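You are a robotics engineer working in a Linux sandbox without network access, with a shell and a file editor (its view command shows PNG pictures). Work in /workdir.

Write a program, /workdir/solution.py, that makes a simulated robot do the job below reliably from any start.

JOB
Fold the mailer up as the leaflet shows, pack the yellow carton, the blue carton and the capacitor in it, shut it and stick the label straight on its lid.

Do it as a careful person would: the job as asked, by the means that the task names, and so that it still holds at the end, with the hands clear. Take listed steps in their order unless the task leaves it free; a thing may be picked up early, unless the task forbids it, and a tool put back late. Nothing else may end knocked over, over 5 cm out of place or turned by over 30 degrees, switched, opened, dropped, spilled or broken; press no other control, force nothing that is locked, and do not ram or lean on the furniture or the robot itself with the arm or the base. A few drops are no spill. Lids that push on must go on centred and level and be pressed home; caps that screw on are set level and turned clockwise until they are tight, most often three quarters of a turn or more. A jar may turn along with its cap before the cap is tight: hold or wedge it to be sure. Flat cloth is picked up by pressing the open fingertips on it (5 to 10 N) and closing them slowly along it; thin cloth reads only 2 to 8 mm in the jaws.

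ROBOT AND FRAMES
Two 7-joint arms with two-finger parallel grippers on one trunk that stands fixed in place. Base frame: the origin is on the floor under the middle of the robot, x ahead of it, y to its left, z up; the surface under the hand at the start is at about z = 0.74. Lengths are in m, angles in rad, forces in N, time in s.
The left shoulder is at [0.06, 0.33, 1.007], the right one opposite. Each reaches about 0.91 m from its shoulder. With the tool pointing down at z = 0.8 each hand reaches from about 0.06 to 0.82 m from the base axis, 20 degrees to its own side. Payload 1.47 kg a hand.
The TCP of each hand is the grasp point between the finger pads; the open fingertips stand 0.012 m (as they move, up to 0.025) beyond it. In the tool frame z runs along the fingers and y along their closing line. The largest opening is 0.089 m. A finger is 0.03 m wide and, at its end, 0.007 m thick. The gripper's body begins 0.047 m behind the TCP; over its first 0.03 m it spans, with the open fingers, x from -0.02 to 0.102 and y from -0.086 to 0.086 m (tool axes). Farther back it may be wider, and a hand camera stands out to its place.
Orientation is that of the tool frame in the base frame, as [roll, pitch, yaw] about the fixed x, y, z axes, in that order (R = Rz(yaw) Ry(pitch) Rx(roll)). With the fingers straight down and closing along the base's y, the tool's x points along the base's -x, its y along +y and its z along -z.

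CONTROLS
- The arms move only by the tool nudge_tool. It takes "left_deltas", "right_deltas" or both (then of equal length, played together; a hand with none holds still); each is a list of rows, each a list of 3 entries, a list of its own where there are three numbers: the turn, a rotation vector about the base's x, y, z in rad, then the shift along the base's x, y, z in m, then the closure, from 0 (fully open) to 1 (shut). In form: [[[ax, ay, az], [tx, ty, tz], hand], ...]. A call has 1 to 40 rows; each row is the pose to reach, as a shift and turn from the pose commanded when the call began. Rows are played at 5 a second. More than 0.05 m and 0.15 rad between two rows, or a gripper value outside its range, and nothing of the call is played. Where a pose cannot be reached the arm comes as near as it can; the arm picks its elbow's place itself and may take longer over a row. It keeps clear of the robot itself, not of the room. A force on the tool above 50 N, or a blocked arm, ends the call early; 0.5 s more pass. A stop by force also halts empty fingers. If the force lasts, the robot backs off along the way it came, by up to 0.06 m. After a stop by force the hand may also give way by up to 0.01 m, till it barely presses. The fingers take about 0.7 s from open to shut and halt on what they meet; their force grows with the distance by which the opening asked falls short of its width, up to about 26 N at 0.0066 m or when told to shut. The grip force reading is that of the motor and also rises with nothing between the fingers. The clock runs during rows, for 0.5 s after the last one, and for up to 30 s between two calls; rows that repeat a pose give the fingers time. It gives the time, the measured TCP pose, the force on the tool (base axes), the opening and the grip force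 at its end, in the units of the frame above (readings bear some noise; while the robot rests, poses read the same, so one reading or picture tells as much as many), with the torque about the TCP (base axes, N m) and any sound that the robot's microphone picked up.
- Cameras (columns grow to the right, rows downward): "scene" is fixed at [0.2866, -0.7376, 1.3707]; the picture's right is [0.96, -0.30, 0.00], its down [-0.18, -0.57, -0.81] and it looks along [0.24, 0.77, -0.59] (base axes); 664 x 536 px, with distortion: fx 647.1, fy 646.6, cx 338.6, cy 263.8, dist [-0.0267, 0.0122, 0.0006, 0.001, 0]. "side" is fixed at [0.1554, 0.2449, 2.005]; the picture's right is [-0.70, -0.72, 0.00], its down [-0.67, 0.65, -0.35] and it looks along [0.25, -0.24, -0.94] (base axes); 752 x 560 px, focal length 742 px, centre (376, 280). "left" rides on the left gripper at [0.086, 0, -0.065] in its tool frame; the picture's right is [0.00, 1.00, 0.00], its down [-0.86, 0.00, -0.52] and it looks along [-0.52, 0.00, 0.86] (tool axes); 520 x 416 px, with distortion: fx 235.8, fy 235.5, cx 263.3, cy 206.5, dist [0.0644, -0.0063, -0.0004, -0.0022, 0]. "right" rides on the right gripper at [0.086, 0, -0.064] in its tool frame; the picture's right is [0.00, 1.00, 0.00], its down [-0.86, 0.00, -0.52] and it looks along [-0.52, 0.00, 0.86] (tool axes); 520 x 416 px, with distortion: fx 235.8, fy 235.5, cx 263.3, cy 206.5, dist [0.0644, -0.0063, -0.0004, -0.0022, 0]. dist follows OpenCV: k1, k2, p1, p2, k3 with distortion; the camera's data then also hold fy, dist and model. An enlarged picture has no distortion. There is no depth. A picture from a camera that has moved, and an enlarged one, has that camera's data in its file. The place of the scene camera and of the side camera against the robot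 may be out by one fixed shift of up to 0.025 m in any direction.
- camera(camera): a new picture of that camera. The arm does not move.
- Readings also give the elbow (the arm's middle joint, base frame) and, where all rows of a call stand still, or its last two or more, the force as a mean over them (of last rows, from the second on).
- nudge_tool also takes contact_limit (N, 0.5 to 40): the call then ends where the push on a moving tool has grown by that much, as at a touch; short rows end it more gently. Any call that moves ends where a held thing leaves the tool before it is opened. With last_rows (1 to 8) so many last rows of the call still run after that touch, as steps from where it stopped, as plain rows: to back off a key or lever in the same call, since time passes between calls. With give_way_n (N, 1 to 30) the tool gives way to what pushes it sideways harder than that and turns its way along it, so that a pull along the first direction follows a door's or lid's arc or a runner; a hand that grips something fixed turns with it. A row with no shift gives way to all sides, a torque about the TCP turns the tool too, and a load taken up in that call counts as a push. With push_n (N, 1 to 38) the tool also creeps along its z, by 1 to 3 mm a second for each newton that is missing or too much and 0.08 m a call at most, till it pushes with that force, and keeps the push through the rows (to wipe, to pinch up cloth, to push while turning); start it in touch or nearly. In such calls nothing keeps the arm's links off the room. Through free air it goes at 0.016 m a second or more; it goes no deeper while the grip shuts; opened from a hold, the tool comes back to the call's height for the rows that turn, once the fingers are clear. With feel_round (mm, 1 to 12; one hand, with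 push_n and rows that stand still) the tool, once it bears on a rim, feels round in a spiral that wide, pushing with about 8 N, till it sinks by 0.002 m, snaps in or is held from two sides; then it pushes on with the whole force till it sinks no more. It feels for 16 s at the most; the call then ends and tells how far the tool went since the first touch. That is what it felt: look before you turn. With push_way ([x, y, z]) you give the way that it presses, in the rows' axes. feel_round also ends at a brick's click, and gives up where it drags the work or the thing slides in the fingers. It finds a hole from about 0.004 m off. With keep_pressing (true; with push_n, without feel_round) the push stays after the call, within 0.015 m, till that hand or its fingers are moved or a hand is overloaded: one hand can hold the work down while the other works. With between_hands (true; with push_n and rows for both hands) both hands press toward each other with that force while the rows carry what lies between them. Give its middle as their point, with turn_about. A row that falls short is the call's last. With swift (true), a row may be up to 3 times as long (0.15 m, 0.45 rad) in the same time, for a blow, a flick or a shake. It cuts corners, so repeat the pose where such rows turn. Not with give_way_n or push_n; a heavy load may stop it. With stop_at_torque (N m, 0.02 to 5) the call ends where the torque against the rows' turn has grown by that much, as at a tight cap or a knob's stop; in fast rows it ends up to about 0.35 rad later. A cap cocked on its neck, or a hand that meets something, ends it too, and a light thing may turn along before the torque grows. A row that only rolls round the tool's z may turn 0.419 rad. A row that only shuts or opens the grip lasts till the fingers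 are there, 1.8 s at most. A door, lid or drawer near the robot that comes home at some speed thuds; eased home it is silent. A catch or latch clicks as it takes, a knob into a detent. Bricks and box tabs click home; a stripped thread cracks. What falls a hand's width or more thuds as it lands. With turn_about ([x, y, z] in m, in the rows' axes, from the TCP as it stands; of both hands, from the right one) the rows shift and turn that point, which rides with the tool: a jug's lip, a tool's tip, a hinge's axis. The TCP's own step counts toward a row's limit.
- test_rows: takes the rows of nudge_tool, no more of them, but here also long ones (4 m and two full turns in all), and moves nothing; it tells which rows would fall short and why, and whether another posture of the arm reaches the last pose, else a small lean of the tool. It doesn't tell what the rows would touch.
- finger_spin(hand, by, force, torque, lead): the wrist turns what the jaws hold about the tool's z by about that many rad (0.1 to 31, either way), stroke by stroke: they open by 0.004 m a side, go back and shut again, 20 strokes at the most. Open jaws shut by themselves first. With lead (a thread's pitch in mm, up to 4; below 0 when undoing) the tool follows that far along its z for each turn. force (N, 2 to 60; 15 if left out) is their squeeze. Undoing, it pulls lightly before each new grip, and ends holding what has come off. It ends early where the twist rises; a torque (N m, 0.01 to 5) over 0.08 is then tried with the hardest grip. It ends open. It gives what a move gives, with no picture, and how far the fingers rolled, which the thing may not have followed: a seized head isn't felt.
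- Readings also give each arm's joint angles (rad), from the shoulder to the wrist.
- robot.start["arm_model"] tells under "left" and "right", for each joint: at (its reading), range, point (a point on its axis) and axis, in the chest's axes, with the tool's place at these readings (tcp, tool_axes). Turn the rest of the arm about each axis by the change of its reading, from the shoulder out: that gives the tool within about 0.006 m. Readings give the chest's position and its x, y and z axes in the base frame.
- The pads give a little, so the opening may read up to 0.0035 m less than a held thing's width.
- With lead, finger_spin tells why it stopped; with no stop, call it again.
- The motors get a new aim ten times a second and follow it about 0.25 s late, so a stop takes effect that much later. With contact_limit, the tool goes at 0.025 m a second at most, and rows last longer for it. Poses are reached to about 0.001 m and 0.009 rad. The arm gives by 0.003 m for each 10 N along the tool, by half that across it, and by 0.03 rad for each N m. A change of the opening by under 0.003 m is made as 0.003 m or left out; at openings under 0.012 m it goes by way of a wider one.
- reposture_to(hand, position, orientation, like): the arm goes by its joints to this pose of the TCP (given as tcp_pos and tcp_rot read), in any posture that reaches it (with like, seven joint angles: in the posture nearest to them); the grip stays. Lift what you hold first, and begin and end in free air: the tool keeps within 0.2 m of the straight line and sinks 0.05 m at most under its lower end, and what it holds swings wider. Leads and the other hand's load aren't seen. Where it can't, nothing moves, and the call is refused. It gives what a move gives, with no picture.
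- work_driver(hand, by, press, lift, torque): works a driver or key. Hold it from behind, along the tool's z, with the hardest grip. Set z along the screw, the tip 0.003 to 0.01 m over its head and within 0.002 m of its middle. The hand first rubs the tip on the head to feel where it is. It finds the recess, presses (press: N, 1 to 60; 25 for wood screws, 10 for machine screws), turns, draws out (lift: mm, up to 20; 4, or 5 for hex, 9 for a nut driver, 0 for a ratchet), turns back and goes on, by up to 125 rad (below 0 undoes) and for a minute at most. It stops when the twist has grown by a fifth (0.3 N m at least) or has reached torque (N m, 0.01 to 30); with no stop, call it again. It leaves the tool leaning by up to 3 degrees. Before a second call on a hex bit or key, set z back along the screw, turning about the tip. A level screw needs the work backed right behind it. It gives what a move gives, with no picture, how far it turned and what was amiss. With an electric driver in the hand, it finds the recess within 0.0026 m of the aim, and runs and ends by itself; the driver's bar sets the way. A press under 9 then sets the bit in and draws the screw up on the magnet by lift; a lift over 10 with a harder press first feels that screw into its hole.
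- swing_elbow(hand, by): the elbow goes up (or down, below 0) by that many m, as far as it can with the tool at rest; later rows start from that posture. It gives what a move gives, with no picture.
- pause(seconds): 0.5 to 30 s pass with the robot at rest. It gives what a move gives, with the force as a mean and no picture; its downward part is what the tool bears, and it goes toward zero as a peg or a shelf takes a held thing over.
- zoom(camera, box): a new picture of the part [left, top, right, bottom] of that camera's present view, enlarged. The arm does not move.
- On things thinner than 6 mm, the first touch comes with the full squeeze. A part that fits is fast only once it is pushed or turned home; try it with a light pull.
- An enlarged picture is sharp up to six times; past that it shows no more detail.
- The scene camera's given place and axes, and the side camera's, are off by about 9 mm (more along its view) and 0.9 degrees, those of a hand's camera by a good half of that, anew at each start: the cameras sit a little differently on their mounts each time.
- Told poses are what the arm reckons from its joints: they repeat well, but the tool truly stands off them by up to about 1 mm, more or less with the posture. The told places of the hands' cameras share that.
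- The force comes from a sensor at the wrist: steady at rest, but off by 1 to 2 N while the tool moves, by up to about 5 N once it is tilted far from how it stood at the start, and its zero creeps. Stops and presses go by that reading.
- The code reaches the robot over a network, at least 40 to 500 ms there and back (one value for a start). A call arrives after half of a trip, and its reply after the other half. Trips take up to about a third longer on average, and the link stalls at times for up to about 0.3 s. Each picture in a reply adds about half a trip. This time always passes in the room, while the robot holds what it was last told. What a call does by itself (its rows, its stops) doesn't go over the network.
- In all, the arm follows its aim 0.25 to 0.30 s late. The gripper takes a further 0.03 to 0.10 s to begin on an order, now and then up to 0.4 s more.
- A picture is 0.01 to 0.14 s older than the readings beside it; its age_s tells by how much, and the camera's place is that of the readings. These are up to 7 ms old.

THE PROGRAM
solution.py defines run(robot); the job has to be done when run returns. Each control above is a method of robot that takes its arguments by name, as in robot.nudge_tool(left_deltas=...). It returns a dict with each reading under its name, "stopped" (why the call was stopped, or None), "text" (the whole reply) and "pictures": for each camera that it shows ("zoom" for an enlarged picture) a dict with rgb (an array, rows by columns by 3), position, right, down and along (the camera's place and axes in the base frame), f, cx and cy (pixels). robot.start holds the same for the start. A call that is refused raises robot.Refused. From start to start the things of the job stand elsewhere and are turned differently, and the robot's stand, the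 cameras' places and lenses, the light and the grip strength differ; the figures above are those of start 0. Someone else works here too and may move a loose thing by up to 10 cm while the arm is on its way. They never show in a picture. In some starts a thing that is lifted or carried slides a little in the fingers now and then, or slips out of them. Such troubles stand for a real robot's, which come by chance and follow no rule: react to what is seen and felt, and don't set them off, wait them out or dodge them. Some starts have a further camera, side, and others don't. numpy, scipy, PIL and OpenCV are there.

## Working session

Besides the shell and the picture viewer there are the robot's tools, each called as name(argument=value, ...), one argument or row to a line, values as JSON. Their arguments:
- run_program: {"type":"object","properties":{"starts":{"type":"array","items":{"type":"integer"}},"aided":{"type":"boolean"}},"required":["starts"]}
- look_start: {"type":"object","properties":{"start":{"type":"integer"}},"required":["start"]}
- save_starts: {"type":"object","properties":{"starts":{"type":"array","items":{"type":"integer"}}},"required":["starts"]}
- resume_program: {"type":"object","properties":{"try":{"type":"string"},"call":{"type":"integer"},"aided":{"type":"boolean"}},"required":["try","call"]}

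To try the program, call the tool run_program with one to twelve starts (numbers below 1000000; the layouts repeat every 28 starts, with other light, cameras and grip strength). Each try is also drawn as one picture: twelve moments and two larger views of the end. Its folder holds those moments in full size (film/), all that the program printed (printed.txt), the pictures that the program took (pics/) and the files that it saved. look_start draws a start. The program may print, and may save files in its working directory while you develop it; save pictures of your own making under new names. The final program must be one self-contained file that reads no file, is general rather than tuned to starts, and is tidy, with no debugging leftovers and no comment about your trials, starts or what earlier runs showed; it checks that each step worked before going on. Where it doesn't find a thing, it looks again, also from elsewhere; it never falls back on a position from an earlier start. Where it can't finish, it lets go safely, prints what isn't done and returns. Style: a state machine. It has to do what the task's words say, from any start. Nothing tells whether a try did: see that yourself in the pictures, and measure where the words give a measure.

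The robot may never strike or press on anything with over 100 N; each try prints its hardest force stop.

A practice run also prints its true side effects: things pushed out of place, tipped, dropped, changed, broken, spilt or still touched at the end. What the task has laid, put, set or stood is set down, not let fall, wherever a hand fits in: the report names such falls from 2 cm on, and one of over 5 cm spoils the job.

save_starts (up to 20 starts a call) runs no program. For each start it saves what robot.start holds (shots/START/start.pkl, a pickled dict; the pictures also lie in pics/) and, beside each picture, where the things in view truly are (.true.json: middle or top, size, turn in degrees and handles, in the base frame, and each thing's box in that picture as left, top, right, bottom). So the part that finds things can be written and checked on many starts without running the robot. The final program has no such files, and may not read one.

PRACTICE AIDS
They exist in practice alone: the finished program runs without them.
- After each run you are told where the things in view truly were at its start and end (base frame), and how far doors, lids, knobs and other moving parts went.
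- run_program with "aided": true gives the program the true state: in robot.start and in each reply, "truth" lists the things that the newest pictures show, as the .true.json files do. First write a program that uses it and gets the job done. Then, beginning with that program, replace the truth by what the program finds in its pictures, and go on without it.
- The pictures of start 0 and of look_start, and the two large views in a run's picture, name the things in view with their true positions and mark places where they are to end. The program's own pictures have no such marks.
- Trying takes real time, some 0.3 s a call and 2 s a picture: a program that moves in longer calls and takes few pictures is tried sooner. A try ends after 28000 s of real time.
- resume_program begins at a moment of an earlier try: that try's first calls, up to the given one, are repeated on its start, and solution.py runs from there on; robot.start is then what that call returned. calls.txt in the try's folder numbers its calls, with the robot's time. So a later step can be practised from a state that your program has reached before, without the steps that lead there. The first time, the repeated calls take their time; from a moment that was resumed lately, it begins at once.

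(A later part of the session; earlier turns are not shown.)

```bash
cd /workdir && cat dev/folds.py dev/model.py
```

```text
# ---------------------------------------------------------------- hand poses for folding
# Spins in the mailer's frame: the hand's camera toward the robot, away from it, on the hand's own side or on the other.
FACING, AWAY = {'left': -90.0, 'right': 270.0}, 90.0
OUTWARD = {'left': 180.0, 'right': 0.0}
INWARD = {'left': 0.0, 'right': 180.0}
# The label's place on the lid, where along it the fingertips pinch it, and how steeply they point when they lay it.
LABEL_U, PINCH, LABEL_PITCH = 20.0, -22.0, 22.0
FINGERTIP = [(x, y, 0) for x in (-15, 15) for y in (-6.5, 6.5)]


def touching(box, panel, flat, spin, lean, points=FINGERTIP, centre=(0, 0, 0)):
    """The pose with the foremost of these points of the shut fingers on a panel's outer face."""
    inward = box.frame.axes @ box.inward(panel)
    pose = box.frame.pose(box.place(panel, [*flat, 0.0]), spin, lean, 0, centre)
    return pose.moved(-inward * ((np.array(points) - centre) @ pose.axes.T @ inward).max())


def off_table(pose):
    """The pose, raised if need be until the shut fingertips are as high above the table as the card is thick."""
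    lowest = pose.at[2] + ((FINGERTIP - pose.point) @ pose.axes[2]).min()
    return pose.moved(UP * lack(lowest, TABLE_Z + CARD))


def pin_pose(box, u, v, spin, lean):
    """Shut fingers whose lowest corner stands on the flat card."""
    return off_table(box.frame.pose((u, v, 0), spin, lean))


def base_pin_pose(box):
    return pin_pose(box, 42, -5, OUTWARD['right'], (15, -4))


def rim_pose(box):
    """The right hand's shut fingers on the front wall's top edge."""
    return box.frame.pose((62, -52.5, 61), FACING['right'], (16, -18), 0, (-8, -6.5, 0))


def edge_pose(box, angle, overlap, lift=0.0):
    """The left hand's near pad against the front edge, which it raises round the back crease."""
    reach = 2 * HALF_V + WALL - overlap
    return box.frame.pose((FRONT_EDGE[0], HALF_V - reach * cos(angle), reach * sin(angle) + lift),
                          INWARD['left'], (0, -4), FULL_GAP, (0, FULL_GAP / 2, 0))


def ramp_pose(box, angle, back_off=0.0, tipped=0.0):
    """The same pad as a ramp under the front wall, the base tipped up by that much. Near the chest it leans less."""
    reach, lean = 2 * HALF_V + back_off, np.interp(box.frame.origin[0], [420, 480], [31, 45])
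    at = -42, HALF_V - reach * cos(tipped) - 42 * cos(angle + tipped), reach * sin(tipped) + 42 * sin(angle + tipped)
    return box.frame.pose(at, INWARD['left'], (0, -lean), FULL_GAP, (0, FULL_GAP / 2, 0))


def behind_lid(box, hand, panel, flat, lean):
    """Shut fingers, camera uppermost, on the outside of the back wall, the lid or the tuck flap.

    Where the arm would be stretched, the hand swings round its fingertips toward the robot.
    """
    y = -SIDES[hand]

    def swung(by):
        return off_table(touching(box, panel, np.add(flat, (0, abs(by) / 2)), INWARD[hand] + by,
                                  yaw_matrix(by)[:2, :2] @ lean, FINGERTIP + [(15, 9 * y, -22)], (15, 6.5 * y, 0)))

    pose = swung(0).about((0, 0, 0))
    return swung(y * min(0.5 * overreach(hand, pose.at, pose.axes[:, 2]), 35))


def lid_pose(box, hand, back, lid=0.0, out=0.0):
    """A finger that reaches in from the side behind the tuck flap, and so turns the back wall."""
    s, w = SIDES[hand], np.clip((back - 90) / 35, 0, 1)
    return behind_lid(box.folded({'back': back, 'lid': lid, 'tuck': 2}), hand, 'tuck',
                      (s * (55 - 25 * w + out), HALF_V + 175), (s * (45 - 30 * w), 10 * w - 5))


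def way_behind_lid(box, hand, back):
    beside = lid_pose(box, hand, back, out=45)
    above = within_reach(hand, beside.moved(box.frame.axes @ (SIDES[hand] * 45, 0, 85)))
    return [above, beside, lid_pose(box, hand, back)]


def back_pose(box, back, height):
    """The left hand on the outside of the back wall or the lid, at this distance from the back crease."""
    w = np.clip((height - 50) / 125, 0, 1)
    panel = 'back' if height < WALL else 'lid' if height < WALL + LID else 'tuck'
    return behind_lid(box.folded({'back': back, 'lid': 10 * w, 'tuck': 2 * w}), 'left', panel,
                      (-30, HALF_V + height), (-15 * w, 14 - 9 * w))


def front_pose(box, angle):
    return touching(box.folded({'front': angle}), 'front', (30, -HALF_V - 44), FACING['left'], (-10, -15),
                    centre=(-15, 0, 0))


def wall_pose(box, hand, wall):
    """Open fingers on both sides of the front wall, or of the side wall next to the hand."""
    s = SIDES[hand]
    if wall == 'side':
        return box.frame.pose((s * 82.5, -19, 41), FACING[hand], (0, -21), 34)
    at = box.folded({'front': 88}).place('front', (s * 45, -HALF_V - 34, CARD / 2))
    return box.frame.pose(at, OUTWARD[hand], (s * 20, -2), 40)


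def ear_pose(box, side, end, angle):
    """Shut fingers low on an ear. At the back the hand leans far out, to pass the lid's wing."""
    s, name = SIDES[side], f'{side} {end} ear'
    if end == 'back':
        lean = s * np.interp(angle, [50, 100, 150], [43, 27, 15]), np.interp(angle, [0, 60, 150], [0, -12, -17])
        flat = s * (EAR_U + np.interp(angle, [45, 90], [41, 34])), HALF_V + 12
    else:
        lean = s * np.interp(angle, [0, 100, 150], [20, 22, 15]), 0
        flat = s * (EAR_U + 34), -HALF_V - 11
    return off_table(touching(box.folded({name: angle}), name, flat, FACING[side] - 18 * s * (end == 'back'), lean))


def side_pose(box, side, outer, curl):
    """Shut fingers on the inner wall's back, with the side raised by `outer` and curled over by `curl`.

    As the wall curls, the hand rights itself and turns, ready to straddle it.
    """
    s, reach, w = SIDES[side], np.interp(outer, [35, 65], [52, 44]), np.interp(curl, [20, 75], [1, 0])
    box = box.folded({side + ' outer': outer, side + ' top': curl / 2, side + ' inner': curl / 2})
    return touching(box, side + ' inner', (s * (151.4 + reach), 0), FACING[side] - 90 * s * w, (s * 30 * w, -6),
                    centre=(8 * w, 0, 0))


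def straddle_pose(box, side, inside, outside, z):
    """Fingers astride a side wall, their pads at these distances from the mailer's middle."""
    return box.frame.pose((SIDES[side] * (inside + outside) / 2, 0, z), FACING[side], (0, -6), outside - inside)


def roll_pose(box, side, dip, outside):
    """Astride the side wall, the inner finger on the inner wall, which hangs by `dip` below the level."""
    inside, z = 79.3 - 44 * cos(dip) - 1.5 * sin(dip), 62.1 - 44 * sin(dip) + 1.5 * cos(dip)
    return straddle_pose(box, side, inside, outside, z)


def wing_pose(box, side, angle):
    s, name = SIDES[side], side + ' wing'
    lean = s * np.interp(angle, [45, 100, 160], [35, 28, 20]), np.interp(angle, [20, 100, 160], [0, -15, -28])
    box = box.folded({name: angle, 'lid': box.angles['lid'] + np.interp(angle, [0, 90, 160], [6, 0, -8])})
    return touching(box, name, (s * (WING_U + 33), 145.4), FACING[side], lean)


def tuck_pose(box, lid, tuck, gap):
    """The left hand's fingers on both sides of the tuck flap."""
    at = box.folded({'lid': lid, 'tuck': tuck}).place('tuck', (-30, 235.2, CARD / 2))
    return box.frame.pose(at, OUTWARD['left'], (0, 1 - lid - tuck), gap)


def vee_pose(box, lid, tuck, reach, gap=None):
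    """The left hand's near fingertip on the tuck flap, `reach` from its crease, and the far one on the lid."""
    box = box.folded({'lid': lid, 'tuck': tuck})
    near = box.place('tuck', (-38, 210.2 + reach, 0)) + [0, 7 * (lid + tuck < 91), 0]
    lean = max(0.0, lid + tuck / 2 - 90)
    across, normal = np.array([0, cos(lean), sin(lean)]), box.inward('lid')
    if gap is None:
        gap = min(FULL_GAP, (box.place('lid', (-38, 110.4, 0)) - near) @ normal / (across @ normal))
    return box.frame.pose(near + across * gap / 2 - 2 * UP, OUTWARD['left'], (0, -lean), gap)


def shutting_pose(box, lid, reach, gap=FULL_GAP):
    """The left hand's far fingertip on the lid, `reach` from its crease."""
    at = box.folded({'lid': lid}).place('lid', (-38, 110.4 + reach, 0))
    return box.frame.pose(at - [0, gap / 2, 2], OUTWARD['left'], (0, 0), gap)


def label_pose(frame, pitch, v, z, gap):
    """The right hand's fingers one above the other, pointing along a label; v and z are the lower fingertip's."""
    return frame.pose((0, v + sin(pitch) * gap / 2, z + cos(pitch) * gap / 2), 180, (0, pitch - 90), gap)


# ---------------------------------------------------------------- the mailer
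# Its frame: u along the base's long side, v from the front wall to the lid, z up.
CARD = 3.0
HALF_U, HALF_V, WALL = 85.8, 51.6, 59.0
EAR_U, WING_U, LID = 82.4, 74.7, 99.8


def both_halves(half):
    return half + [(-u, v) for u, v in reversed(half)]


def make_panels():
    """name: (parent, a point of the crease, the way the panel lies from it, its flat outline)"""
    ear = [(82.4, 54.6), (125.6, 54.7), (129.9, 58.9), (129.9, 92.7), (105.3, 107.0), (82.4, 108.5)]
    wing = [(74.7, 112.8), (82.0, 113.9), (92.8, 118.3), (106.6, 129.8), (117.6, 144.2), (124.8, 155.7),
            (125.0, 186.0), (74.7, 204.0)]
    tuck = [(70.1, 210.2), (70.1, 242.6), (67.6, 250.6), (64.1, 256.2), (57.0, 261.0), (49.9, 262.8)]
    panels = {
        'base': (None, (0, 0), (0, 1), both_halves([(85.8, -51.6), (85.8, 51.6)])),
        'front': ('base', (0, -51.6), (0, -1), both_halves([(83.0, -110.6), (83.0, -51.6)])),
        'back': ('base', (0, 51.6), (0, 1), both_halves([(83.0, 51.6), (83.0, 110.4)])),
        'lid': ('back', (0, 110.4), (0, 1), both_halves([(75.3, 110.4), (75.3, 210.2)])),
        'tuck': ('lid', (0, 210.2), (0, 1), both_halves(tuck))}
    for side, s in SIDES.items():
        for name, parent, u, outline in (
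                ('front ear', 'front', EAR_U, [(a, -b) for a, b in ear]),
                ('back ear', 'back', EAR_U, ear),
                ('wing', 'lid', WING_U, wing),
                ('outer', 'base', HALF_U, [(85.8, -53.1), (144.9, -53.1), (144.9, 53.1), (85.8, 53.1)]),
                ('top', side + ' outer', 144.9, [(144.9, -49.1), (151.4, -48.8), (151.4, 48.8), (144.9, 49.1)]),
                ('inner', side + ' top', 151.4, [(151.4, -48.8), (208.9, -46.0), (208.9, 46.0), (151.4, 48.8)])):
            panels[f'{side} {name}'] = (parent, (s * u, 0), (s, 0), [(s * a, b) for a, b in outline])
    return panels


def prism(outline, height):
    return np.array([(u, v, z) for z in (0.0, height) for u, v in outline])


def rectangle(length, width, u=0.0, v=0.0):
    return [(u + a * length / 2, v + b * width / 2) for a, b in ((1, 1), (-1, 1), (-1, -1), (1, -1))]


PANELS = make_panels()
SLABS = {name: prism(panel[3], CARD) for name, panel in PANELS.items()}


def panel_placements(angles):
    """For each panel, the turn and shift that take its points from the flat blank to these folds."""
    placed = {'base': (np.eye(3), np.zeros(3))}
    for name, (parent, crease, way, _) in PANELS.items():
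        if parent:
            crease = np.array([*crease, CARD / 2])
            fold = turn(angles.get(name, 0.0) * np.array([way[1], -way[0], 0.0]))
            axes, shift = placed[parent]
            placed[name] = axes @ fold, shift + axes @ (crease - fold @ crease)
    return placed


class Mailer:
    """Where the mailer lies and how far each of its creases is folded."""

    def __init__(self, frame, angles=()):
        self.frame = frame
        self.angles = {name: 0.0 for name in PANELS if name != 'base'}
        self.angles.update(angles)

    def folded(self, changes):
        return Mailer(self.frame, {**self.angles, **changes})

    def place(self, panel, flat):
        """A point of the flat blank, in the mailer's frame as it is folded now."""
        axes, shift = panel_placements(self.angles)[panel]
        return np.asarray(flat, float) @ axes.T + shift

    def inward(self, panel):
        """The way a panel moves when it is folded further."""
        return panel_placements(self.angles)[panel][0][:, 2]

    def springy(self):
        """The creases that may sag or creep: of what has left the table and is not held by a rolled side."""
        if self.angles['left outer'] > 80:
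            return ['lid', 'tuck', 'left wing', 'right wing']
        raised = []
        for name, (parent, *_) in PANELS.items():
            if parent in raised or name in ('front', 'back') and self.angles[name] > 8:
                raised.append(name)
        return raised

    def solids(self):
        return [self.frame.world(SLABS[name] @ axes.T + shift)
                for name, (axes, shift) in panel_placements(self.angles).items()]


# ---------------------------------------------------------------- the other things
ITEMS = {'yellow carton': (58.0, 36.0, 18.0), 'blue carton': (40.0, 40.0, 17.0), 'capacitor': (47.0, 30.0, 19.0)}
LABEL, LABEL_HEIGHT = rectangle(50.0, 68.0), 75.5
FEEDER = rectangle(120.0, 118.0, 0.0, 48.0)
PACK_LEAN = 10.0


class Item:
    """A cuboid; its size is the extent along its frame's axes."""

    def __init__(self, frame, size):
        self.frame, self.size = frame, size

    def solids(self):
        return [self.frame.world(prism(rectangle(*self.size[:2]), self.size[2]))]
```

```bash
cd /workdir && grep -n -a '^== \|^!!' runs/086_start124/log.txt | tail -22; sed -n '1,400p' dev/harness.py | head -150
```

```text
156:== left side call 178 t455 real648 J [2,-24,4,138,18,50,101] [33,32,10,109,23,29,103]
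169:== left lock call 191 t481 real696 J [100,-52,-65,119,-40,73,-91] [33,32,9,109,23,28,103]
190:== right side call 214 t530 real769 J [19,-25,-11,138,9,49,108] [30,10,5,102,15,52,101]
206:== right lock call 231 t567 real824 J [25,9,-11,141,45,28,72] [23,23,16,79,10,70,-132]
227:== yellow call 253 t611 real886 J [17,-25,-10,138,10,49,107] [30,10,4,103,16,51,100]
249:== blue call 276 t664 real927 J [23,6,8,105,-14,73,133] [28,5,0,102,-0,73,103]
269:== capacitor call 296 t711 real962 J [20,6,11,105,-15,73,133] [28,5,0,102,-0,73,103]
286:== contents call 313 t750 real994 J [28,6,2,105,-13,73,132] [28,5,0,102,-0,73,103]
295:== right wing call 322 t768 real1008 J [26,6,4,105,-14,73,132] [27,5,1,102,-0,73,103]
312:== left wing call 341 t819 real1078 J [68,11,-52,150,-5,3,-149] [32,10,1,102,17,52,100]
332:== tuck call 363 t876 real1148 J [4,-24,2,138,17,50,102] [172,-51,-117,107,-80,54,-94]
357:== shut call 390 t930 real1210 J [3,-24,3,138,18,50,101] [163,-51,-116,117,-83,36,-89]
374:!! shut: the lid does not stay shut
379:== shut call 411 t972 real1264 J [-58,-41,41,133,26,82,67] [137,-39,-86,99,-39,86,-122]
390:!! shut: the lid does not stay shut
395:== shut call 427 t1002 real1292 J [-58,-41,41,133,25,82,76] [30,5,-3,101,0,74,103]
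404:== peel call 438 t1019 real1311 J [-48,-40,43,137,47,68,78] [32,6,3,107,16,50,102]
420:== stick call 454 t1051 real1344 J [53,-44,-42,133,-28,83,129] [56,-78,-41,171,-62,63,-42]
444:== smooth call 479 t1107 real1441 J [59,-47,-45,133,-32,85,135] [26,5,2,102,-0,73,107]
452:== inspect call 488 t1135 real1463 J [65,-52,-48,132,-36,89,140] [26,5,2,102,-0,73,107]
458:!! The mailer is folded, packed, shut and labelled.
459:== end call 494 t1145 real1471


# ================================================================ development harness (not part of the final program)
import pickle, time, os, sys, traceback
from PIL import Image
LOG = open('log.txt', 'w')
def fmt(x):
    if isinstance(x, np.ndarray): return '[' + ','.join('%.1f' % v for v in x.ravel()).replace('.0', '') + ']'
    return '%.2f' % x if isinstance(x, (float, np.floating)) else str(x)
def log(*a): print(*map(fmt, a), file=LOG, flush=True)
_print = print
def print(*a, **k):
    if k: return _print(*a, **k)
    log('!!', *a); _print(*[str(x)[:110] for x in a])
NAMES = {'front wall': 'front', 'back wall': 'back', 'tuck flap': 'tuck', 'outer wall': 'outer', 'wall top': 'top', 'inner wall': 'inner', 'lid wing': 'wing'}
def true_name(n):
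    n = n[7:]
    for k, v in NAMES.items(): n = n.replace(k, v)
    return n
def short(n): return n.replace('left ', 'L').replace('right ', 'R').replace('front ear', 'fe').replace('back ear', 'be').replace('front', 'F').replace('back', 'B').replace('outer', 'out').replace('inner', 'in').replace('wing', 'w')
class Proxy:
    def __init__(s, robot): s._r = robot; s.calls = 0; s.T = {}; s.fresh = {}; s.time = 0; s.shots = []; s.take(robot.start)
    def take(s, z):
        s.time = z.get('time', s.time); s.fresh = {t['name']: t for t in z.get('truth', [])}; s.T.update(s.fresh)
    def __getattr__(s, k):
        f = getattr(s._r, k)
        if k in ('start', 'Refused'): return f
        def g(**kw):
            s.calls += 1; z = s.last = f(**kw); s.take(z); return z
        return g
G = {}
def true_frame(n):
    t = G['r'].T.get(n)
    return t and Frame(1000 * t['centre'][0], 1000 * t['centre'][1], t['yaw'])
def true_angles(T): return {true_name(n): t['now'] for n, t in T.items() if 'now' in t}
def off(F, n, m=360):
    t = true_frame(n)
    return np.r_[t.local(F.origin)[:2], (F.yaw - t.yaw + m / 2) % m - m / 2] if t else ''
def dump(tag, obj):
    G['n'] = G.get('n', 0) + 1
    pickle.dump(obj, open('d%04d_%s.pkl' % (G['r'].calls, tag), 'wb'))
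_shoot = Eyes.shoot
def shoot(self, hand, solids=None, margin=30.0):
    r = G['r']; zoom = r._r.zoom; got = {}
    v = _shoot(self, hand, solids, margin)
    return v
_init = View.__init__
def vinit(self, shot, hand, poses, error):
    self.raw = ({k: shot[k] for k in ('position', 'right', 'down', 'along', 'f', 'cx', 'cy')}, cv2.imencode('.jpg', shot['rgb'], [1, 97])[1], hand, {h: vars(p) for h, p in poses.items()})
    _init(self, shot, hand, poses, error)
View.__init__ = vinit
def raw(views): return [(*v.raw, v.error) for v in views]
_fm = fit_mailer
def fit_mailer(views, mailer, slack, creases=()):
    t0 = time.process_time(); seen, fit = _fm(views, mailer, slack, creases); T = G['r'].T; A = true_angles(T)
    dump('mailer', dict(views=raw(views), frame=frame_values(mailer.frame), angles=mailer.angles, slack=slack, creases=creases, T=T))
    show = [n for n in creases if creases[n] > 5 or abs(seen.angles[n] - A.get(n, seen.angles[n])) > 5]
    log('  look', G['r'].calls, ''.join(v.hand[0] for v in views), 'sup', fit.support, 'err', off(seen.frame, 'mailer'), *['%s=%.0f/%.0f' % (short(n), seen.angles[n], A.get(n, np.nan)) for n in show], 'moved', np.r_[mailer.frame.local(seen.frame.origin)[:2], wrap(seen.frame.yaw - mailer.frame.yaw)])
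    return seen, fit
_fi = fit_item
def fit_item(views, name, item, slack):
    seen, fit = _fi(views, name, item, slack)
    dump('item', dict(views=raw(views), name=name, frame=frame_values(item.frame) + [item.frame.origin[2]], size=item.size, slack=slack, T=G['r'].T))
    log('  item', G['r'].calls, name[:4], 'sup', fit.support, 'err', off(seen.frame, name, 90 if name[0] == 'b' else 180))
    return seen, fit
_fl = fit_laid_label
def fit_laid_label(view, place, raised):
    fit = _fl(view, place, raised); t = true_frame('label')
    dump('laid', dict(views=raw([view]), frame=frame_values(place) + [place.origin[2]], raised=raised, T=G['r'].T))
    log('  laid', G['r'].calls, 'sup', fit.support, fit.values, 'true', np.r_[place.local(t.origin)[:2], wrap(t.yaw - place.yaw)] if t else '')
    return fit
_cal = calibrate
def calibrate(views, mailer):
    b, E, fit = _cal(views, mailer); dump('survey', dict(views=raw(views), T=G['r'].T)); log('  cal sup', fit.support, 'err', off(b.frame, 'mailer'), *E.values())
    return b, E, fit
_att = Arms.attempt
def attempt(self, paths, *a, **k):
    out = _att(self, paths, *a, **k); r = self.reply; job = G['job']
    F = job.mailer.frame if job.mailer else job.place
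    notes = [l[:170] for l in r['text'].split('\n') if 'heard' in l]
    where = [f.name for f in traceback.extract_stack() if f.name not in ('attempt', 'move', 'run', 'enter', 'enter2', '<module>', 'travel', 'approach', '<lambda>')][-1]
    line = [G['r'].calls, 't%.0f' % r['time'], where]
    for h in HANDS:
        if h in paths or h in self.bearing:
            line += [h[0], F.local(self.measured(h).about(self.aim[h].point).at), self.force(h) @ F.axes, 'g%.1f' % self.gap(h), 'J' + fmt(np.round(np.degrees(r[h + '_joint angles'])))]
    A = true_angles(G['r'].fresh); last = G.setdefault('A', {})
    ch = {n: v for n, v in A.items() if abs(v - last.get(n, 0)) >= 2}; last.update(ch)
    line += ['|'] + ['%s=%.0f' % (short(n), v) for n, v in ch.items()]
    if 'mailer' in G['r'].fresh:
        e = -off(F, 'mailer')
        if np.abs(e).max() > 1.5: line += ['M', e]
    if 'label' in G['r'].fresh and 'label' in where:
        t = G['r'].fresh['label']; line += ['LAB', F.local(1000 * np.array(t['centre'])), 'yaw%.0f' % (t['yaw'] - F.yaw), 'tilt', t.get('tilt')]
    bad = out[0] or any('short' in n for n in notes)
    log('  *' if bad else '  .', *line, (out[0] or '').replace('out of reach, approached as far as the arm can','').replace('; the commanded pose is now the measured one','')[:150], *notes)
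    return out
Arms.attempt = attempt
_rp = Arms.reposture
def reposture(self, hand, pose, elbow=0):
    q0 = self.reply[hand + '_joint angles']; t0 = G['r'].time; _rp(self, hand, pose, elbow)
    log('  . repo', G['r'].calls, hand[0], elbow, np.round(np.degrees(q0)), np.round(np.degrees(self.reply[hand + '_joint angles'])), '%.1fs' % (G['r'].time - t0))
Arms.reposture = reposture
_ms = Arms.misses
def misses(self, hand, poses):
    n = _ms(self, hand, poses); t = G['r'].last['text']
    where = [f.name for f in traceback.extract_stack() if f.name not in ('misses', 'approach')][-1]
    if n or 'every' not in t: log('  reach', G['r'].calls, where, n, t.replace('\n', ' ').replace('(1 is at the shoulder)', '').replace('would fall short', '')[:200])
    return n
Arms.misses = misses
def pack_state(job):
    P = lambda p: vars(p)
    FV = lambda f: [*frame_values(f), f.origin[2]]
    return dict(aim={h: P(p) for h, p in job.arms.aim.items()}, bearing=job.arms.bearing, reply={k: v for k, v in job.arms.reply.items() if k != 'pictures'},
                eyes=(job.eyes.errors, job.eyes.mounts), place=FV(job.place), mailer=job.mailer and (FV(job.mailer.frame), job.mailer.angles), table=job.table and vars(job.table),
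                label=job.label and (FV(job.label.frame), job.label.size), items={n: (FV(i.frame), i.size) for n, i in job.items.items()}, hold=job.hold, calls=G['r'].calls, T=G['r'].T,
                extra={k: v for k, v in vars(job).items() if isinstance(v, (bool, int, float, str, set, list))})
def unpack_state(S, robot):
    job = Job.__new__(Job); job.robot = robot; job.working = (); job.unsure = False; job.aside = {}; vars(job).update(S['extra'])
    a = job.arms = Arms.__new__(Arms); a.robot = robot; a.reply = S['reply']; a.bearing = S['bearing']; a.clicks = 0; a.aim = {h: Pose(**p) for h, p in S['aim'].items()}
    e = job.eyes = Eyes.__new__(Eyes); e.robot = robot; e.arms = a; e.errors, e.mounts = S['eyes']
    job.place = Frame(*S['place']); job.mailer = S['mailer'] and Mailer(Frame(*S['mailer'][0]), S['mailer'][1]); job.hold = S['hold']
    job.table = None
    if S['table']: job.table = Table.__new__(Table); vars(job.table).update(S['table'])
    job.label = S['label'] and Item(Frame(*S['label'][0]), S['label'][1]); job.items = {n: Item(Frame(*f), z) for n, (f, z) in S['items'].items()}
    robot.calls = S['calls']; robot.T = {**S['T'], **robot.T}
    return job
class Halt(BaseException): pass
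_enter = Job.enter
def enter2(self, state):
    pickle.dump(pack_state(self), open('state_%s_%d.pkl' % (state.replace(' ', '_'), G['r'].calls), 'wb'))
    log('==', state, 'call', G['r'].calls, 't%.0f' % G['r'].time, 'real%.0f' % (time.time() - G['t0']), 'J', *[np.round(np.degrees(self.arms.reply[h + '_joint angles'])) for h in HANDS], *(['place', np.array(frame_values(self.place)), 'edge', self.table.edge] if state == 'align' else []))
    if state == STOP: raise Halt
    _enter(self, state)
Job.enter = enter2
_wd = Job.withdraw
def withdraw(self):
    G['fails'] = G.get('fails', 0) + 1
    if G['fails'] > MAXFAIL: raise Halt
    _wd(self)
Job.withdraw = withdraw
def run(robot):
    r = G['r'] = Proxy(robot); G['t0'] = time.time()
    job = G['job'] = unpack_state(pickle.loads(RESUME), r) if RESUME else Job(r)
    try: job.run(FIRST)
    except Halt: pass
    except Exception: log(traceback.format_exc()); _print(traceback.format_exc()[-500:])
    log('== end call', r.calls, 't%.0f' % r.time, 'real%.0f' % (time.time() - G['t0']))
```

```bash
cd /workdir && cat dev/motion.py
```

```text
"""Folds a mailer, packs three things in it, shuts it and sticks a label on its lid.

The job is a state machine (STATES and Job, at the end). Before it come the means that it uses:
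moving the arms, a model of the mailer, finding things with the hands' cameras, planning the room
on the table, and the hands' poses for each fold.
"""
import re

import cv2
import numpy as np
from scipy.spatial.transform import Rotation

# Lengths are in mm and angles in degrees; metres and radians appear only at the robot's interface.
HANDS = ('left', 'right')
SIDES = {'left': -1, 'right': 1}
OTHER = {'left': 'right', 'right': 'left'}
TABLE_Z = 740.0
FULL_GAP = 89.0
UP = np.array([0.0, 0.0, 1.0])
LEFT_TOOL, TOUCHED = 'left the tool', 'as much as was asked'


def sin(a):
    return np.sin(np.radians(a))


def cos(a):
    return np.cos(np.radians(a))


def wrap(a):
    return (a + 180.0) % 360.0 - 180.0


def unit(v):
    v = np.asarray(v, float)
    return v / np.linalg.norm(v)


def level(bearing):
    """The horizontal unit vector with this bearing."""
    return np.array([cos(bearing), sin(bearing)])


def turn(vector):
    """Rotation matrix of a rotation vector in degrees."""
    return cv2.Rodrigues(np.radians(np.asarray(vector, float)))[0]


def yaw_matrix(a):
    return np.array([[cos(a), -sin(a), 0.0], [sin(a), cos(a), 0.0], [0.0, 0.0, 1.0]])


def tip_reach(gap):
    """How far the fingertips stand beyond the TCP at this opening."""
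    return np.sqrt(55.0 ** 2 - (gap / 2 - 9.0) ** 2) - 29.9


def spin_and_lean(axes, near):
    """Splits a hand's orientation into its lean and the spin that lies closest to `near`."""
    back = -axes[:, 2]
    lean = back[:2] / max(np.hypot(*back[:2]), 1e-9) * np.degrees(np.arccos(np.clip(back[2], -1, 1)))
    upright = turn([lean[1], -lean[0], 0]) @ axes
    return near + wrap(np.degrees(np.arctan2(upright[1, 0], upright[0, 0])) - near), lean


class Pose:
    """A hand's pose: where its working point is, how it is turned and how far it is open.

    spin is the bearing of the hand's camera and is not wrapped, so that it also tells which way
    round the wrist has to roll. lean is the tilt of the hand's body, as a horizontal vector.
    point is the working point in tool axes, from the middle between the fingertips.
    """

    def __init__(self, at, spin, lean=(0, 0), gap=0.0, point=(0, 0, 0)):
        self.at = np.array(at, float)
        self.spin = float(spin)
        self.lean = np.array(lean, float)
        self.gap = float(gap)
        self.point = np.array(point, float)

    @property
    def axes(self):
        return turn([-self.lean[1], self.lean[0], 0]) @ yaw_matrix(self.spin) @ np.diag([1.0, -1.0, -1.0])

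    @property
    def tcp(self):
        return self.at - self.axes @ (self.point + UP * tip_reach(self.gap))

    def but(self, **changes):
        return Pose(**{**vars(self), **changes})

    def moved(self, shift):
        return self.but(at=self.at + shift)

    def about(self, point):
        """The same pose, described by another working point."""
        return self.but(at=self.at + self.axes @ (np.asarray(point) - self.point), point=point)

    def turned(self, vector, centre):
        """The pose swung by a rotation vector round a point."""
        spin, lean = spin_and_lean(turn(vector) @ self.axes, self.spin)
        return self.but(at=centre + turn(vector) @ (self.at - centre), spin=spin, lean=lean)

    def toward(self, other, share):
        return Pose(**{k: v + (getattr(other, k) - v) * share for k, v in vars(self).items()})


class Frame:
    """A frame that lies on the table."""

    def __init__(self, x, y, yaw, z=TABLE_Z):
        self.origin = np.array([x, y, z], float)
        self.yaw = wrap(float(yaw))
        self.axes = yaw_matrix(yaw)

    def world(self, p):
        return self.origin + np.asarray(p, float) @ self.axes.T

    def local(self, p):
        return (np.asarray(p, float) - self.origin) @ self.axes

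    def pose(self, at, spin, lean=(0, 0), gap=0.0, point=(0, 0, 0)):
        return Pose(self.world(at), spin + self.yaw, self.axes[:2, :2] @ lean, gap, point)


class Setback(Exception):
    """A step has not gone as it should. `redo` names an earlier state to go back to."""

    def __init__(self, reason, redo=None):
        super().__init__(reason)
        self.redo = redo


class OutOfReach(Setback):
    """An arm does not get to a pose from the posture that it is in."""


def check(condition, complaint, redo=None):
    if not condition:
        raise Setback(complaint, redo)


def shoulder(hand):
    return np.array([60.0, -330.0 * SIDES[hand], 1007.0])


def heading(hand, point):
    way = point - shoulder(hand)
    return np.degrees(np.arctan2(way[..., 1], way[..., 0]))


def overreach(hand, tip, pointing):
    """By how much a fingertip's place and direction lie beyond what the arm reaches with ease."""
    wrist = tip - 271 * pointing - shoulder(hand)
    along = (wrist * pointing).sum(-1)
    across = np.sqrt(np.maximum((wrist ** 2).sum(-1) - along ** 2, 0))
    return np.maximum(np.hypot(along, across - 76) - 622, 0)


def within_reach(hand, pose):
    """The pose, drawn toward the shoulder if the arm would be stretched there."""
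    tip = pose.about((0, 0, 0)).at
    inward = unit((shoulder(hand) - tip) * [1, 1, 0])
    return pose.moved(inward * 1.3 * overreach(hand, tip - 15 * inward, pose.axes[:, 2]))


def easy_spin(hand, spin, at, limit=150.0):
    """The spin nearest to this one that keeps the wrist's roll away from its stops."""
    middle = heading(hand, at)
    return float(np.clip(spin, middle - limit, middle + limit))


class Arms:
    """Moves the two hands through lists of poses and keeps the latest readings."""

    def __init__(self, robot):
        self.robot = robot
        self.reply = robot.start
        self.aim, self.bearing, self.clicks = {}, {}, 0
        for hand in HANDS:
            self.aim[hand] = self.measured(hand)

    def gap(self, hand):
        return 1000 * self.reply[hand + '_finger_gap']

    def force(self, hand):
        return np.array(self.reply.get(hand + '_mean force', self.reply[hand + '_force']))

    def measured(self, hand):
        axes = Rotation.from_euler('xyz', self.reply[hand + '_tcp_rot']).as_matrix()
        tcp = 1000 * np.array(self.reply[hand + '_tcp_pos'])
        near = heading(hand, tcp) - SIDES[hand] * np.degrees(self.reply[hand + '_joint angles'][6])
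        gap = np.clip(self.gap(hand), 0, FULL_GAP)
        return Pose(tcp + axes[:, 2] * tip_reach(gap), *spin_and_lean(axes, near), gap)

    def resync(self, hand):
        """Take the measured pose as the commanded one, keeping the opening that was asked for."""
        old, now = self.aim[hand], self.measured(hand)
        tip = now.tcp + now.axes[:, 2] * tip_reach(old.gap)
        self.aim[hand] = now.but(at=tip, gap=old.gap).about(old.point)

    def awkward(self, hand, elbow):
        """Whether the shoulder has wound itself up, or the elbow is not on the side that is wanted."""
        swing, raised, twist = np.degrees(self.reply[hand + '_joint angles'][:3])
        return max(abs(swing - 20), abs(twist)) > 105 or elbow != 0 and elbow * sin(raised) * sin(twist) < 0.3

    def reposture(self, hand, pose, elbow=0):
        """Go to a pose with the elbow up (0), out to the side (1) or in toward the chest (-1)."""
        way, s = heading(hand, pose.at), SIDES[hand]
        like = [s * way + 70 * elbow, -15 - 25 * abs(elbow), -55 * elbow, 124, -32 * elbow, 77,
                s * (way - pose.spin) + 28 * elbow]
        try:
            self.reply = self.robot.reposture_to(
                hand=hand, position=(pose.tcp / 1000).tolist(), like=np.radians(like).tolist(),
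                orientation=Rotation.from_matrix(pose.axes).as_euler('xyz').tolist())
        except self.robot.Refused:
            return
        self.resync(hand)
        check(not self.reply['stopped'], self.reply['stopped'])

    def rows(self, paths, step, swing):
        here = {hand: self.aim[hand] for hand in paths}
        rows = {hand: [] for hand in paths}
        for k in range(max(map(len, paths.values()))):
            goal = {hand: path[min(k, len(path) - 1)] for hand, path in paths.items()}
            count = 1
            for hand, b in goal.items():
                a = here[hand] = here[hand].about(b.point)
                angle = abs(b.spin - a.spin) + np.linalg.norm(b.lean - a.lean)
                way = np.linalg.norm(b.at - a.at) + np.radians(angle) * np.linalg.norm(b.tcp - b.at)
                only_rolls = np.linalg.norm(b.tcp - a.tcp) + np.linalg.norm(b.lean - a.lean) < 1e-3
                count = max(count, abs(b.spin - a.spin) / 23 if only_rolls else max(way / step, angle / swing))
            count = int(np.ceil(count - 1e-6))
            for hand, b in goal.items():
                rows[hand] += [here[hand].toward(b, (i + 1) / count) for i in range(count)]
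            here = goal
        return rows

    def deltas(self, hand, poses):
        start = self.aim[hand]
        return [[Rotation.from_matrix(p.axes @ start.axes.T).as_rotvec().tolist(),
                 ((p.tcp - start.tcp) / 1000).tolist(), float(np.clip(1 - p.gap / FULL_GAP, 0, 1))] for p in poses]

    def attempt(self, paths, step=36.0, swing=8.0, dwell=1, **options):
        """Play a list of poses for each hand named. Gives the reason of a stop and the rows that are left."""
        rows = self.rows(paths, step, swing)
        count = max(map(len, rows.values()))
        for k in range(0, count + dwell, 40):
            part = {hand: (r + r[-1:] * dwell)[k:k + 40] for hand, r in rows.items()}
            self.reply = self.robot.nudge_tool(**{h + '_deltas': self.deltas(h, r) for h, r in part.items()}, **options)
            self.aim.update({hand: r[-1] for hand, r in part.items()})
            self.clicks += self.reply['text'].count('click')
            stop = self.reply['stopped'] or ' '.join(re.findall(r'.*short by.*', self.reply['text']))
            if stop:
                row = re.search(r'row (\d+)', stop)
                done = min(k + (int(row.group(1)) if row else 1), count) - 1
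                self.aim.update({hand: r[done] for hand, r in rows.items()})
                for hand in HANDS:
                    if hand + ' hand' in stop or self.reply['stopped'] and (hand in paths or LEFT_TOOL not in stop):
                        self.resync(hand)
                return stop, {hand: r[done + (not self.reply['stopped']):] for hand, r in rows.items()}
        return None, {}

    def move(self, paths, carrying=False, leeway=6.0, **options):
        """Move each hand named to a pose or through a list of poses. Tells whether a touch has ended the move.

        Any other stop is a setback, but for card that slips off an empty hand, or a row short by under `leeway`.
        """
        paths = {hand: path if isinstance(path, list) else [path] for hand, path in paths.items()}
        for _ in range(16):
            if not paths:
                return False
            stop, paths = self.attempt(paths, **options)
            if not stop or TOUCHED in stop:
                return bool(stop)
            if self.reply['stopped'] and (carrying or LEFT_TOOL not in stop):
                self.bearing.clear()
                break
            if any(max(1000 * float(way), 60 * float(angle)) > leeway
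                   for way, angle in re.findall(r'short by ([\d.]+) m and ([\d.]+) rad', stop)):
                break
            if not all(paths.values()):
                return False
        raise Setback(stop) if self.reply['stopped'] else OutOfReach(stop)

    def misses(self, hand, poses):
        """How many steps of a path the arm would fall short of, from the posture that it is in."""
        rows = self.rows({hand: poses}, 900, 100)[hand]
        rows = [rows[k] for k in np.unique(np.linspace(0, len(rows) - 1, 40).round().astype(int))]
        text = self.robot.test_rows(**{hand + '_deltas': self.deltas(hand, rows)})['text']
        return sum(len(numbers.split(',')) for numbers in re.findall(r'fall short: row ([\d, ]+)', text))

    def bear(self, hand, force):
        """Press straight down and keep pressing. The shift makes up for the arm's sideways give."""
        shift = unit((shoulder(hand) - self.aim[hand].at) * [1, 1, 0]) * 0.3 * force
        self.move({hand: self.aim[hand].moved(shift)}, step=1.2, dwell=6,
                  push_n=force, push_way=[0, 0, -1], keep_pressing=True)
        self.bearing[hand] = shift, force

    def ease(self, hand):
        """Take the pressure off without dragging what lies under the hand."""
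        if hand in self.bearing:
            shift, force = self.bearing.pop(hand)
            self.move({hand: self.aim[hand].moved(UP * 0.65 * force - shift)}, step=6)
            self.resync(hand)

    def wait(self, seconds):
        self.reply = self.robot.pause(seconds=seconds)
```

```bash
cd /workdir && sed -n '332,403p' runs/086_start124/log.txt | sed 's/ J\[[^]]*\]//g' | cut -c1-230
```

```text
== tuck call 363 t876 real1148 J [4,-24,2,138,17,50,102] [172,-51,-117,107,-80,54,-94]
  . 364 t878 ease r [82.3,-15.9,40.2] [0.3,-1.7,2.2] g9.5 | 
  . 365 t879 back_out r [82.1,-16.4,39.5] [-0.4,-0.5,-0.2] g39.6 | 
  . 366 t880 back_out r [82.4,-32.6,81.2] [-0.3,-0.6,-0.2] g39.6 | 
  . 367 t882 rise r [82.4,-32.7,238.7] [-0.4,-0.8,-0.3] g39.6 | 
  . 368 t884 rest r [237.8,-57.7,258.9] [-0.3,-0.6,-0.3] g0.0 | 
  . 369 t886 pin l [-218.3,-123,259.6] [0.5,-0.8,-0.7] g0.0 | 
  . 370 t887 rest r [237.5,-57.8,259] [0.1,-0.4,-0.1] g0.0 | 
  . repo 371 r 1 [137,-41,-85,99,-40,87,-121] [138,-41,-85,98,-40,87,-122] 0.9s
  . 373 t892 pin r [61.8,-52.2,62.6] [-0.3,-0.5,0.4] g0.0 | 
  . 374 t895 bear r [62.7,-53.3,58.4] [1.3,0.2,10.4] g0.0 | 
  . 375 t897 view_from l [-94.4,-46.3,258.4] [0.5,-0.6,-1] g0.0 r [62.5,-53.4,58.4] [1.4,0.3,10.4] g0.0 | 
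  look 376 l sup 0.96 err [1.4,-0.1,0.1] Lw=91/97 moved [0.1,0.5,0.3]
  . 377 t900 rest l [-218.6,-122.8,259.9] [0.5,-0.6,-0.7] g0.0 r [62.1,-54.3,58.4] [1.7,0.5,10.3] g0.0 | 
  . repo 378 l -1 [-3,-30,-0,135,-0,74,102] [-69,-50,46,133,33,87,60] 2.2s
  . 380 t906 fold_tuck l [-29.5,55.9,184.6] [0.5,-0.6,-0.6] g49.6 r [61.9,-54.2,58.4] [1.4,-0.4,10.7] g0.0 | 
  . 381 t907 fold_tuck l [-29.7,55.6,184.4] [-0.1,-0.6,-0.7] g2.7 r [61.8,-54.3,58.3] [1.5,-0.4,10.7] g0.0 | 
  . 382 t911 fold_tuck l [-30.1,46.3,164] [-3.2,-4,-0.5] g3.2 r [61.1,-54.5,56.9] [0.1,-0.3,11] g0.0 | tuck=86 lid=-5 M [-1.9,4.2,-1.1] 
  . 384 t918 fold_tuck l [-29.5,36.4,176.3] [-0.9,-0.9,0.3] g3.2 r [63.6,-55.9,37.1] [0.1,-1.1,0.1] g0.0 | tuck=49 F=90 lid=1 M [-1.9,4.2,-0.1] 
  . 385 t920 fold_tuck l [-29.5,35.9,176.7] [-0.2,-1,-0.6] g39.9 r [63.8,-55.7,36] [-0.1,-0.6,0.1] g0.0 | M [-1.9,4.2,-0.1] 
  . 386 t921 fold_tuck l [-29.8,-1.7,238.3] [-0.7,-1.2,-0.6] g39.9 r [63.7,-55.7,36] [-0.5,-0.6,-0.5] g0.0 | M [-1.9,4.2,-0.1] 
  . 387 t923 rest l [-218.7,-122.3,259.5] [0.4,-0.7,-0.4] g0.0 r [63.7,-55.7,36] [-0.3,-0.5,0.3] g0.0 | M [-1.9,4.2,-0.1] 
  . repo 388 l 0 [-77,40,108,111,142,-85,-43] [-5,-30,1,135,1,74,101] 4.9s
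  . 389 t930 view_from l [-94.7,-45,259] [0.7,-0.8,-0.8] g0.0 r [63.9,-55.9,36.2] [0.2,-0.3,0.2] g0.0 | M [-1.9,4.2,-0.1] 
  look 390 l sup 1.00 err [0.8,0.2,-0.2] tuck=65/48 Lw=91/97 moved [-1,4.4,-0.3]
== shut call 390 t930 real1210 J [3,-24,3,138,18,50,101] [163,-51,-116,117,-83,36,-89]
  . 391 t933 rest l [-216.9,-128.5,260.6] [0.5,-0.7,-0.4] g0.0 r [65.2,-59.9,36.1] [-0.3,-0.3,-0.1] g0.0 | 
  . repo 392 l -1 [-6,-30,2,135,1,74,100] [-69,-49,46,133,34,87,60] 2.2s
  . 394 t939 lower_lid l [-38.5,72.6,184.3] [0.4,-0.5,-0.2] g88.7 r [65.1,-60,36.2] [-0,-0.4,0.2] g0.0 | 
  . 395 t941 lower_lid l [-38.3,49.3,143.6] [1.1,-1.7,4.4] g89.2 r [65.2,-60,36.2] [-0.1,-0.3,0] g0.0 | tuck=108 lid=12 
  . 396 t942 lower_lid l [-38.6,24.5,130.9] [0.2,-0.9,2.8] g31.6 r [65.1,-60,36.1] [0.1,-0.3,0.1] g0.0 | tuck=129 lid=8 
  . 397 t947 lower_lid l [-39.1,-30,78.5] [-1.1,-0.3,1.8] g30.4 r [65.1,-60.1,36.3] [0.4,-1.6,0.4] g0.0 | tuck=125 lid=66 M [-1.4,-4.2,2.2] 
  . 398 t950 lower_lid l [-39.1,-62.1,82.1] [0.5,0.8,2] g88.7 r [65.1,-60.4,35.8] [0.6,-1.4,0.3] g0.0 | tuck=104 lid=69 M [-0.8,-5.3,4.2] 
  . 399 t951 ease r [63.3,-57.5,42.9] [1.3,-2.1,-0.7] g0.0 | M [-1.7,-4.1,5.2] 
  . 400 t952 lower_lid r [83,-86.7,63.2] [0.3,-0.3,0.2] g0.0 | M [-1.7,-4.1,5.2] 
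  . 401 t954 back_out r [95.2,-101.4,103.4] [0,-0.6,0] g0.0 | B=91 M [-1.7,-4.1,5.2] 
  . 402 t955 rise r [95,-101.8,240.4] [-0.5,-0.4,0] g0.0 | M [-1.7,-4.1,5.2] 
  . 403 t957 rest r [238.4,-62,260] [0.3,-0.4,0.1] g0.0 | M [-1.7,-4.1,5.2] 
  * 404 t959 shut_lid l [-38.1,-63.4,67.8] [0.2,-0.9,3.2] g89.6 | tuck=100 lid=78 M [-3,-8.9,7.2] stopped in row 5 (left hand): the force on the tool changed by as much as was asked; the commanded pose now lies on the row's line, 
  * 405 t962 shut_lid l [-37.5,-60.1,66.6] [-1.7,8,25.5] g89.2 | M [-3,-8.9,7.2] stopped in row 6 (left hand): the force on the tool changed by as much as was asked; the commanded pose now lies on the row's line, as far along as t
  . 406 t965 shut_lid l [-38.1,-59.4,64.4] [-1.3,8.4,26.3] g88.7 | M [-3,-8.9,7.2] 
  . 407 t966 shut_lid l [-38.4,-72.2,168.2] [0.4,-0.6,-0.6] g88.7 | M [-4.7,-14.6,8.2] 
!! shut: the lid does not stay shut
  . 408 t968 back_out l [-38.6,-71.3,213.5] [0.6,-0.7,-0.6] g88.7 | M [-4.7,-14.6,8.2] 
  . 409 t969 rise l [-38.5,-71.5,238.7] [0.5,-0.6,-0.5] g88.7 | M [-4.7,-14.6,8.2] 
  . 410 t971 rest l [-216.9,-129,258.6] [0.6,-0.4,-0.2] g0.0 | M [-4.7,-14.6,8.2] 
  . 411 t972 rest r [238,-62.2,260.2] [-0.6,-0.8,0.2] g0.0 | M [-4.7,-14.6,8.2] 
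== shut call 411 t972 real1264 J [-58,-41,41,133,26,82,67] [137,-39,-86,99,-39,86,-122]
  . 412 t973 rest r [238,-62.2,260.2] [-0.5,-1.1,0.3] g0.0 | M [-4.7,-14.6,8.2] 
  . repo 413 r 0 [137,-39,-86,99,-39,86,-122] [31,5,-3,101,0,74,103] 5.3s
  . 414 t981 view_from l [-94.9,-46.2,257.2] [0.7,-0.6,-0.8] g0.0 r [108.1,-16.8,258.8] [-0.3,-0.5,0] g0.0 | M [-4.7,-14.6,8.2] 
  look 416 lr sup 0.68 err [1,-1.6,0.5] lid=80/78 tuck=92/100 moved [-1.4,-16.6,8.7]
  . 417 t983 shut_lid r [229.9,-81.6,260.1] [-0.3,-0.6,-0.2] g0.0 | M [-1,1.6,-0.5] 
  . 419 t987 shut_lid l [-37.7,-66.4,85.9] [0.6,-0.8,-0.1] g88.7 | M [-1,1.6,-0.5] 
  * 420 t989 shut_lid l [-38.3,-63.2,70.8] [0.5,-1.1,2.7] g89.6 | M [-1,1.6,-0.5] stopped in row 5 (left hand): the force on the tool changed by as much as was asked; the commanded pose now lies on the row's line, as far along as 
  * 421 t992 shut_lid l [-37.5,-60.1,68.6] [0.5,-1.5,3.9] g89.2 | stopped in row 5 (left hand): the force on the tool changed by as much as was asked; the commanded pose now lies on the row's line, as far along as th
  . 422 t995 shut_lid l [-37.6,-57.9,65.7] [-2.8,10.7,30.5] g88.4 | 
  . 423 t996 shut_lid l [-38.1,-72,168.6] [0.6,-1,-0.5] g88.7 | M [-1.7,-7.5,1.5] 
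!! shut: the lid does not stay shut
  . 424 t998 back_out l [-38.4,-72.3,214.3] [0.3,-0.9,-0.6] g88.7 | M [-1.7,-7.5,1.5] 
  . 425 t999 rise l [-39,-72.4,239.1] [0.4,-0.8,-0.4] g88.7 | M [-1.7,-7.5,1.5] 
  . 426 t1001 rest l [-231.2,-78.5,258.7] [0.6,-0.5,-0.4] g0.0 | M [-1.7,-7.5,1.5] 
  . 427 t1002 rest r [230,-81.5,260.1] [0.3,-0.8,0] g0.0 | M [-1.7,-7.5,1.5] 
== shut call 427 t1002 real1292 J [-58,-41,41,133,25,82,76] [30,5,-3,101,0,74,103]
  . 428 t1004 view_from l [-103.5,-32.3,257.3] [0.7,-0.4,-0.7] g0.0 r [101.7,-32.5,258.8] [0.2,-0.3,0.2] g0.0 | M [-1.7,-7.5,1.5] 
  look 430 lr sup 0.68 err [0.2,-0.9,0] lid=80/78 tuck=91/99 Lw=90/96 moved [-1.2,-8.5,1.6]
  . 431 t1007 shut_lid r [229,-79.4,259.9] [-0.3,-0.3,0] g0.0 | 
  . 433 t1011 shut_lid l [-38.2,-66.8,86.7] [0.3,-0.7,0.2] g88.7 | 
  . 434 t1014 shut_lid l [-38.5,-67.5,54.7] [-1.2,2.4,11.9] g89.9 | tuck=88 lid=92 
  . 435 t1015 shut_lid l [-38.7,-72.3,168.6] [0.6,-0.8,-0.4] g88.7 | 
  . 436 t1019 view_from l [-104.9,-29.4,257.3] [0.6,-0.5,-0.8] g0.0 r [100.5,-35,259] [-0,-0.4,0.3] g0.0 | 
  look 438 lr sup 0.79 err [0.2,1.8,0.2] lid=91/91 Lw=90/96 moved [-0.4,1.8,0.2]
```

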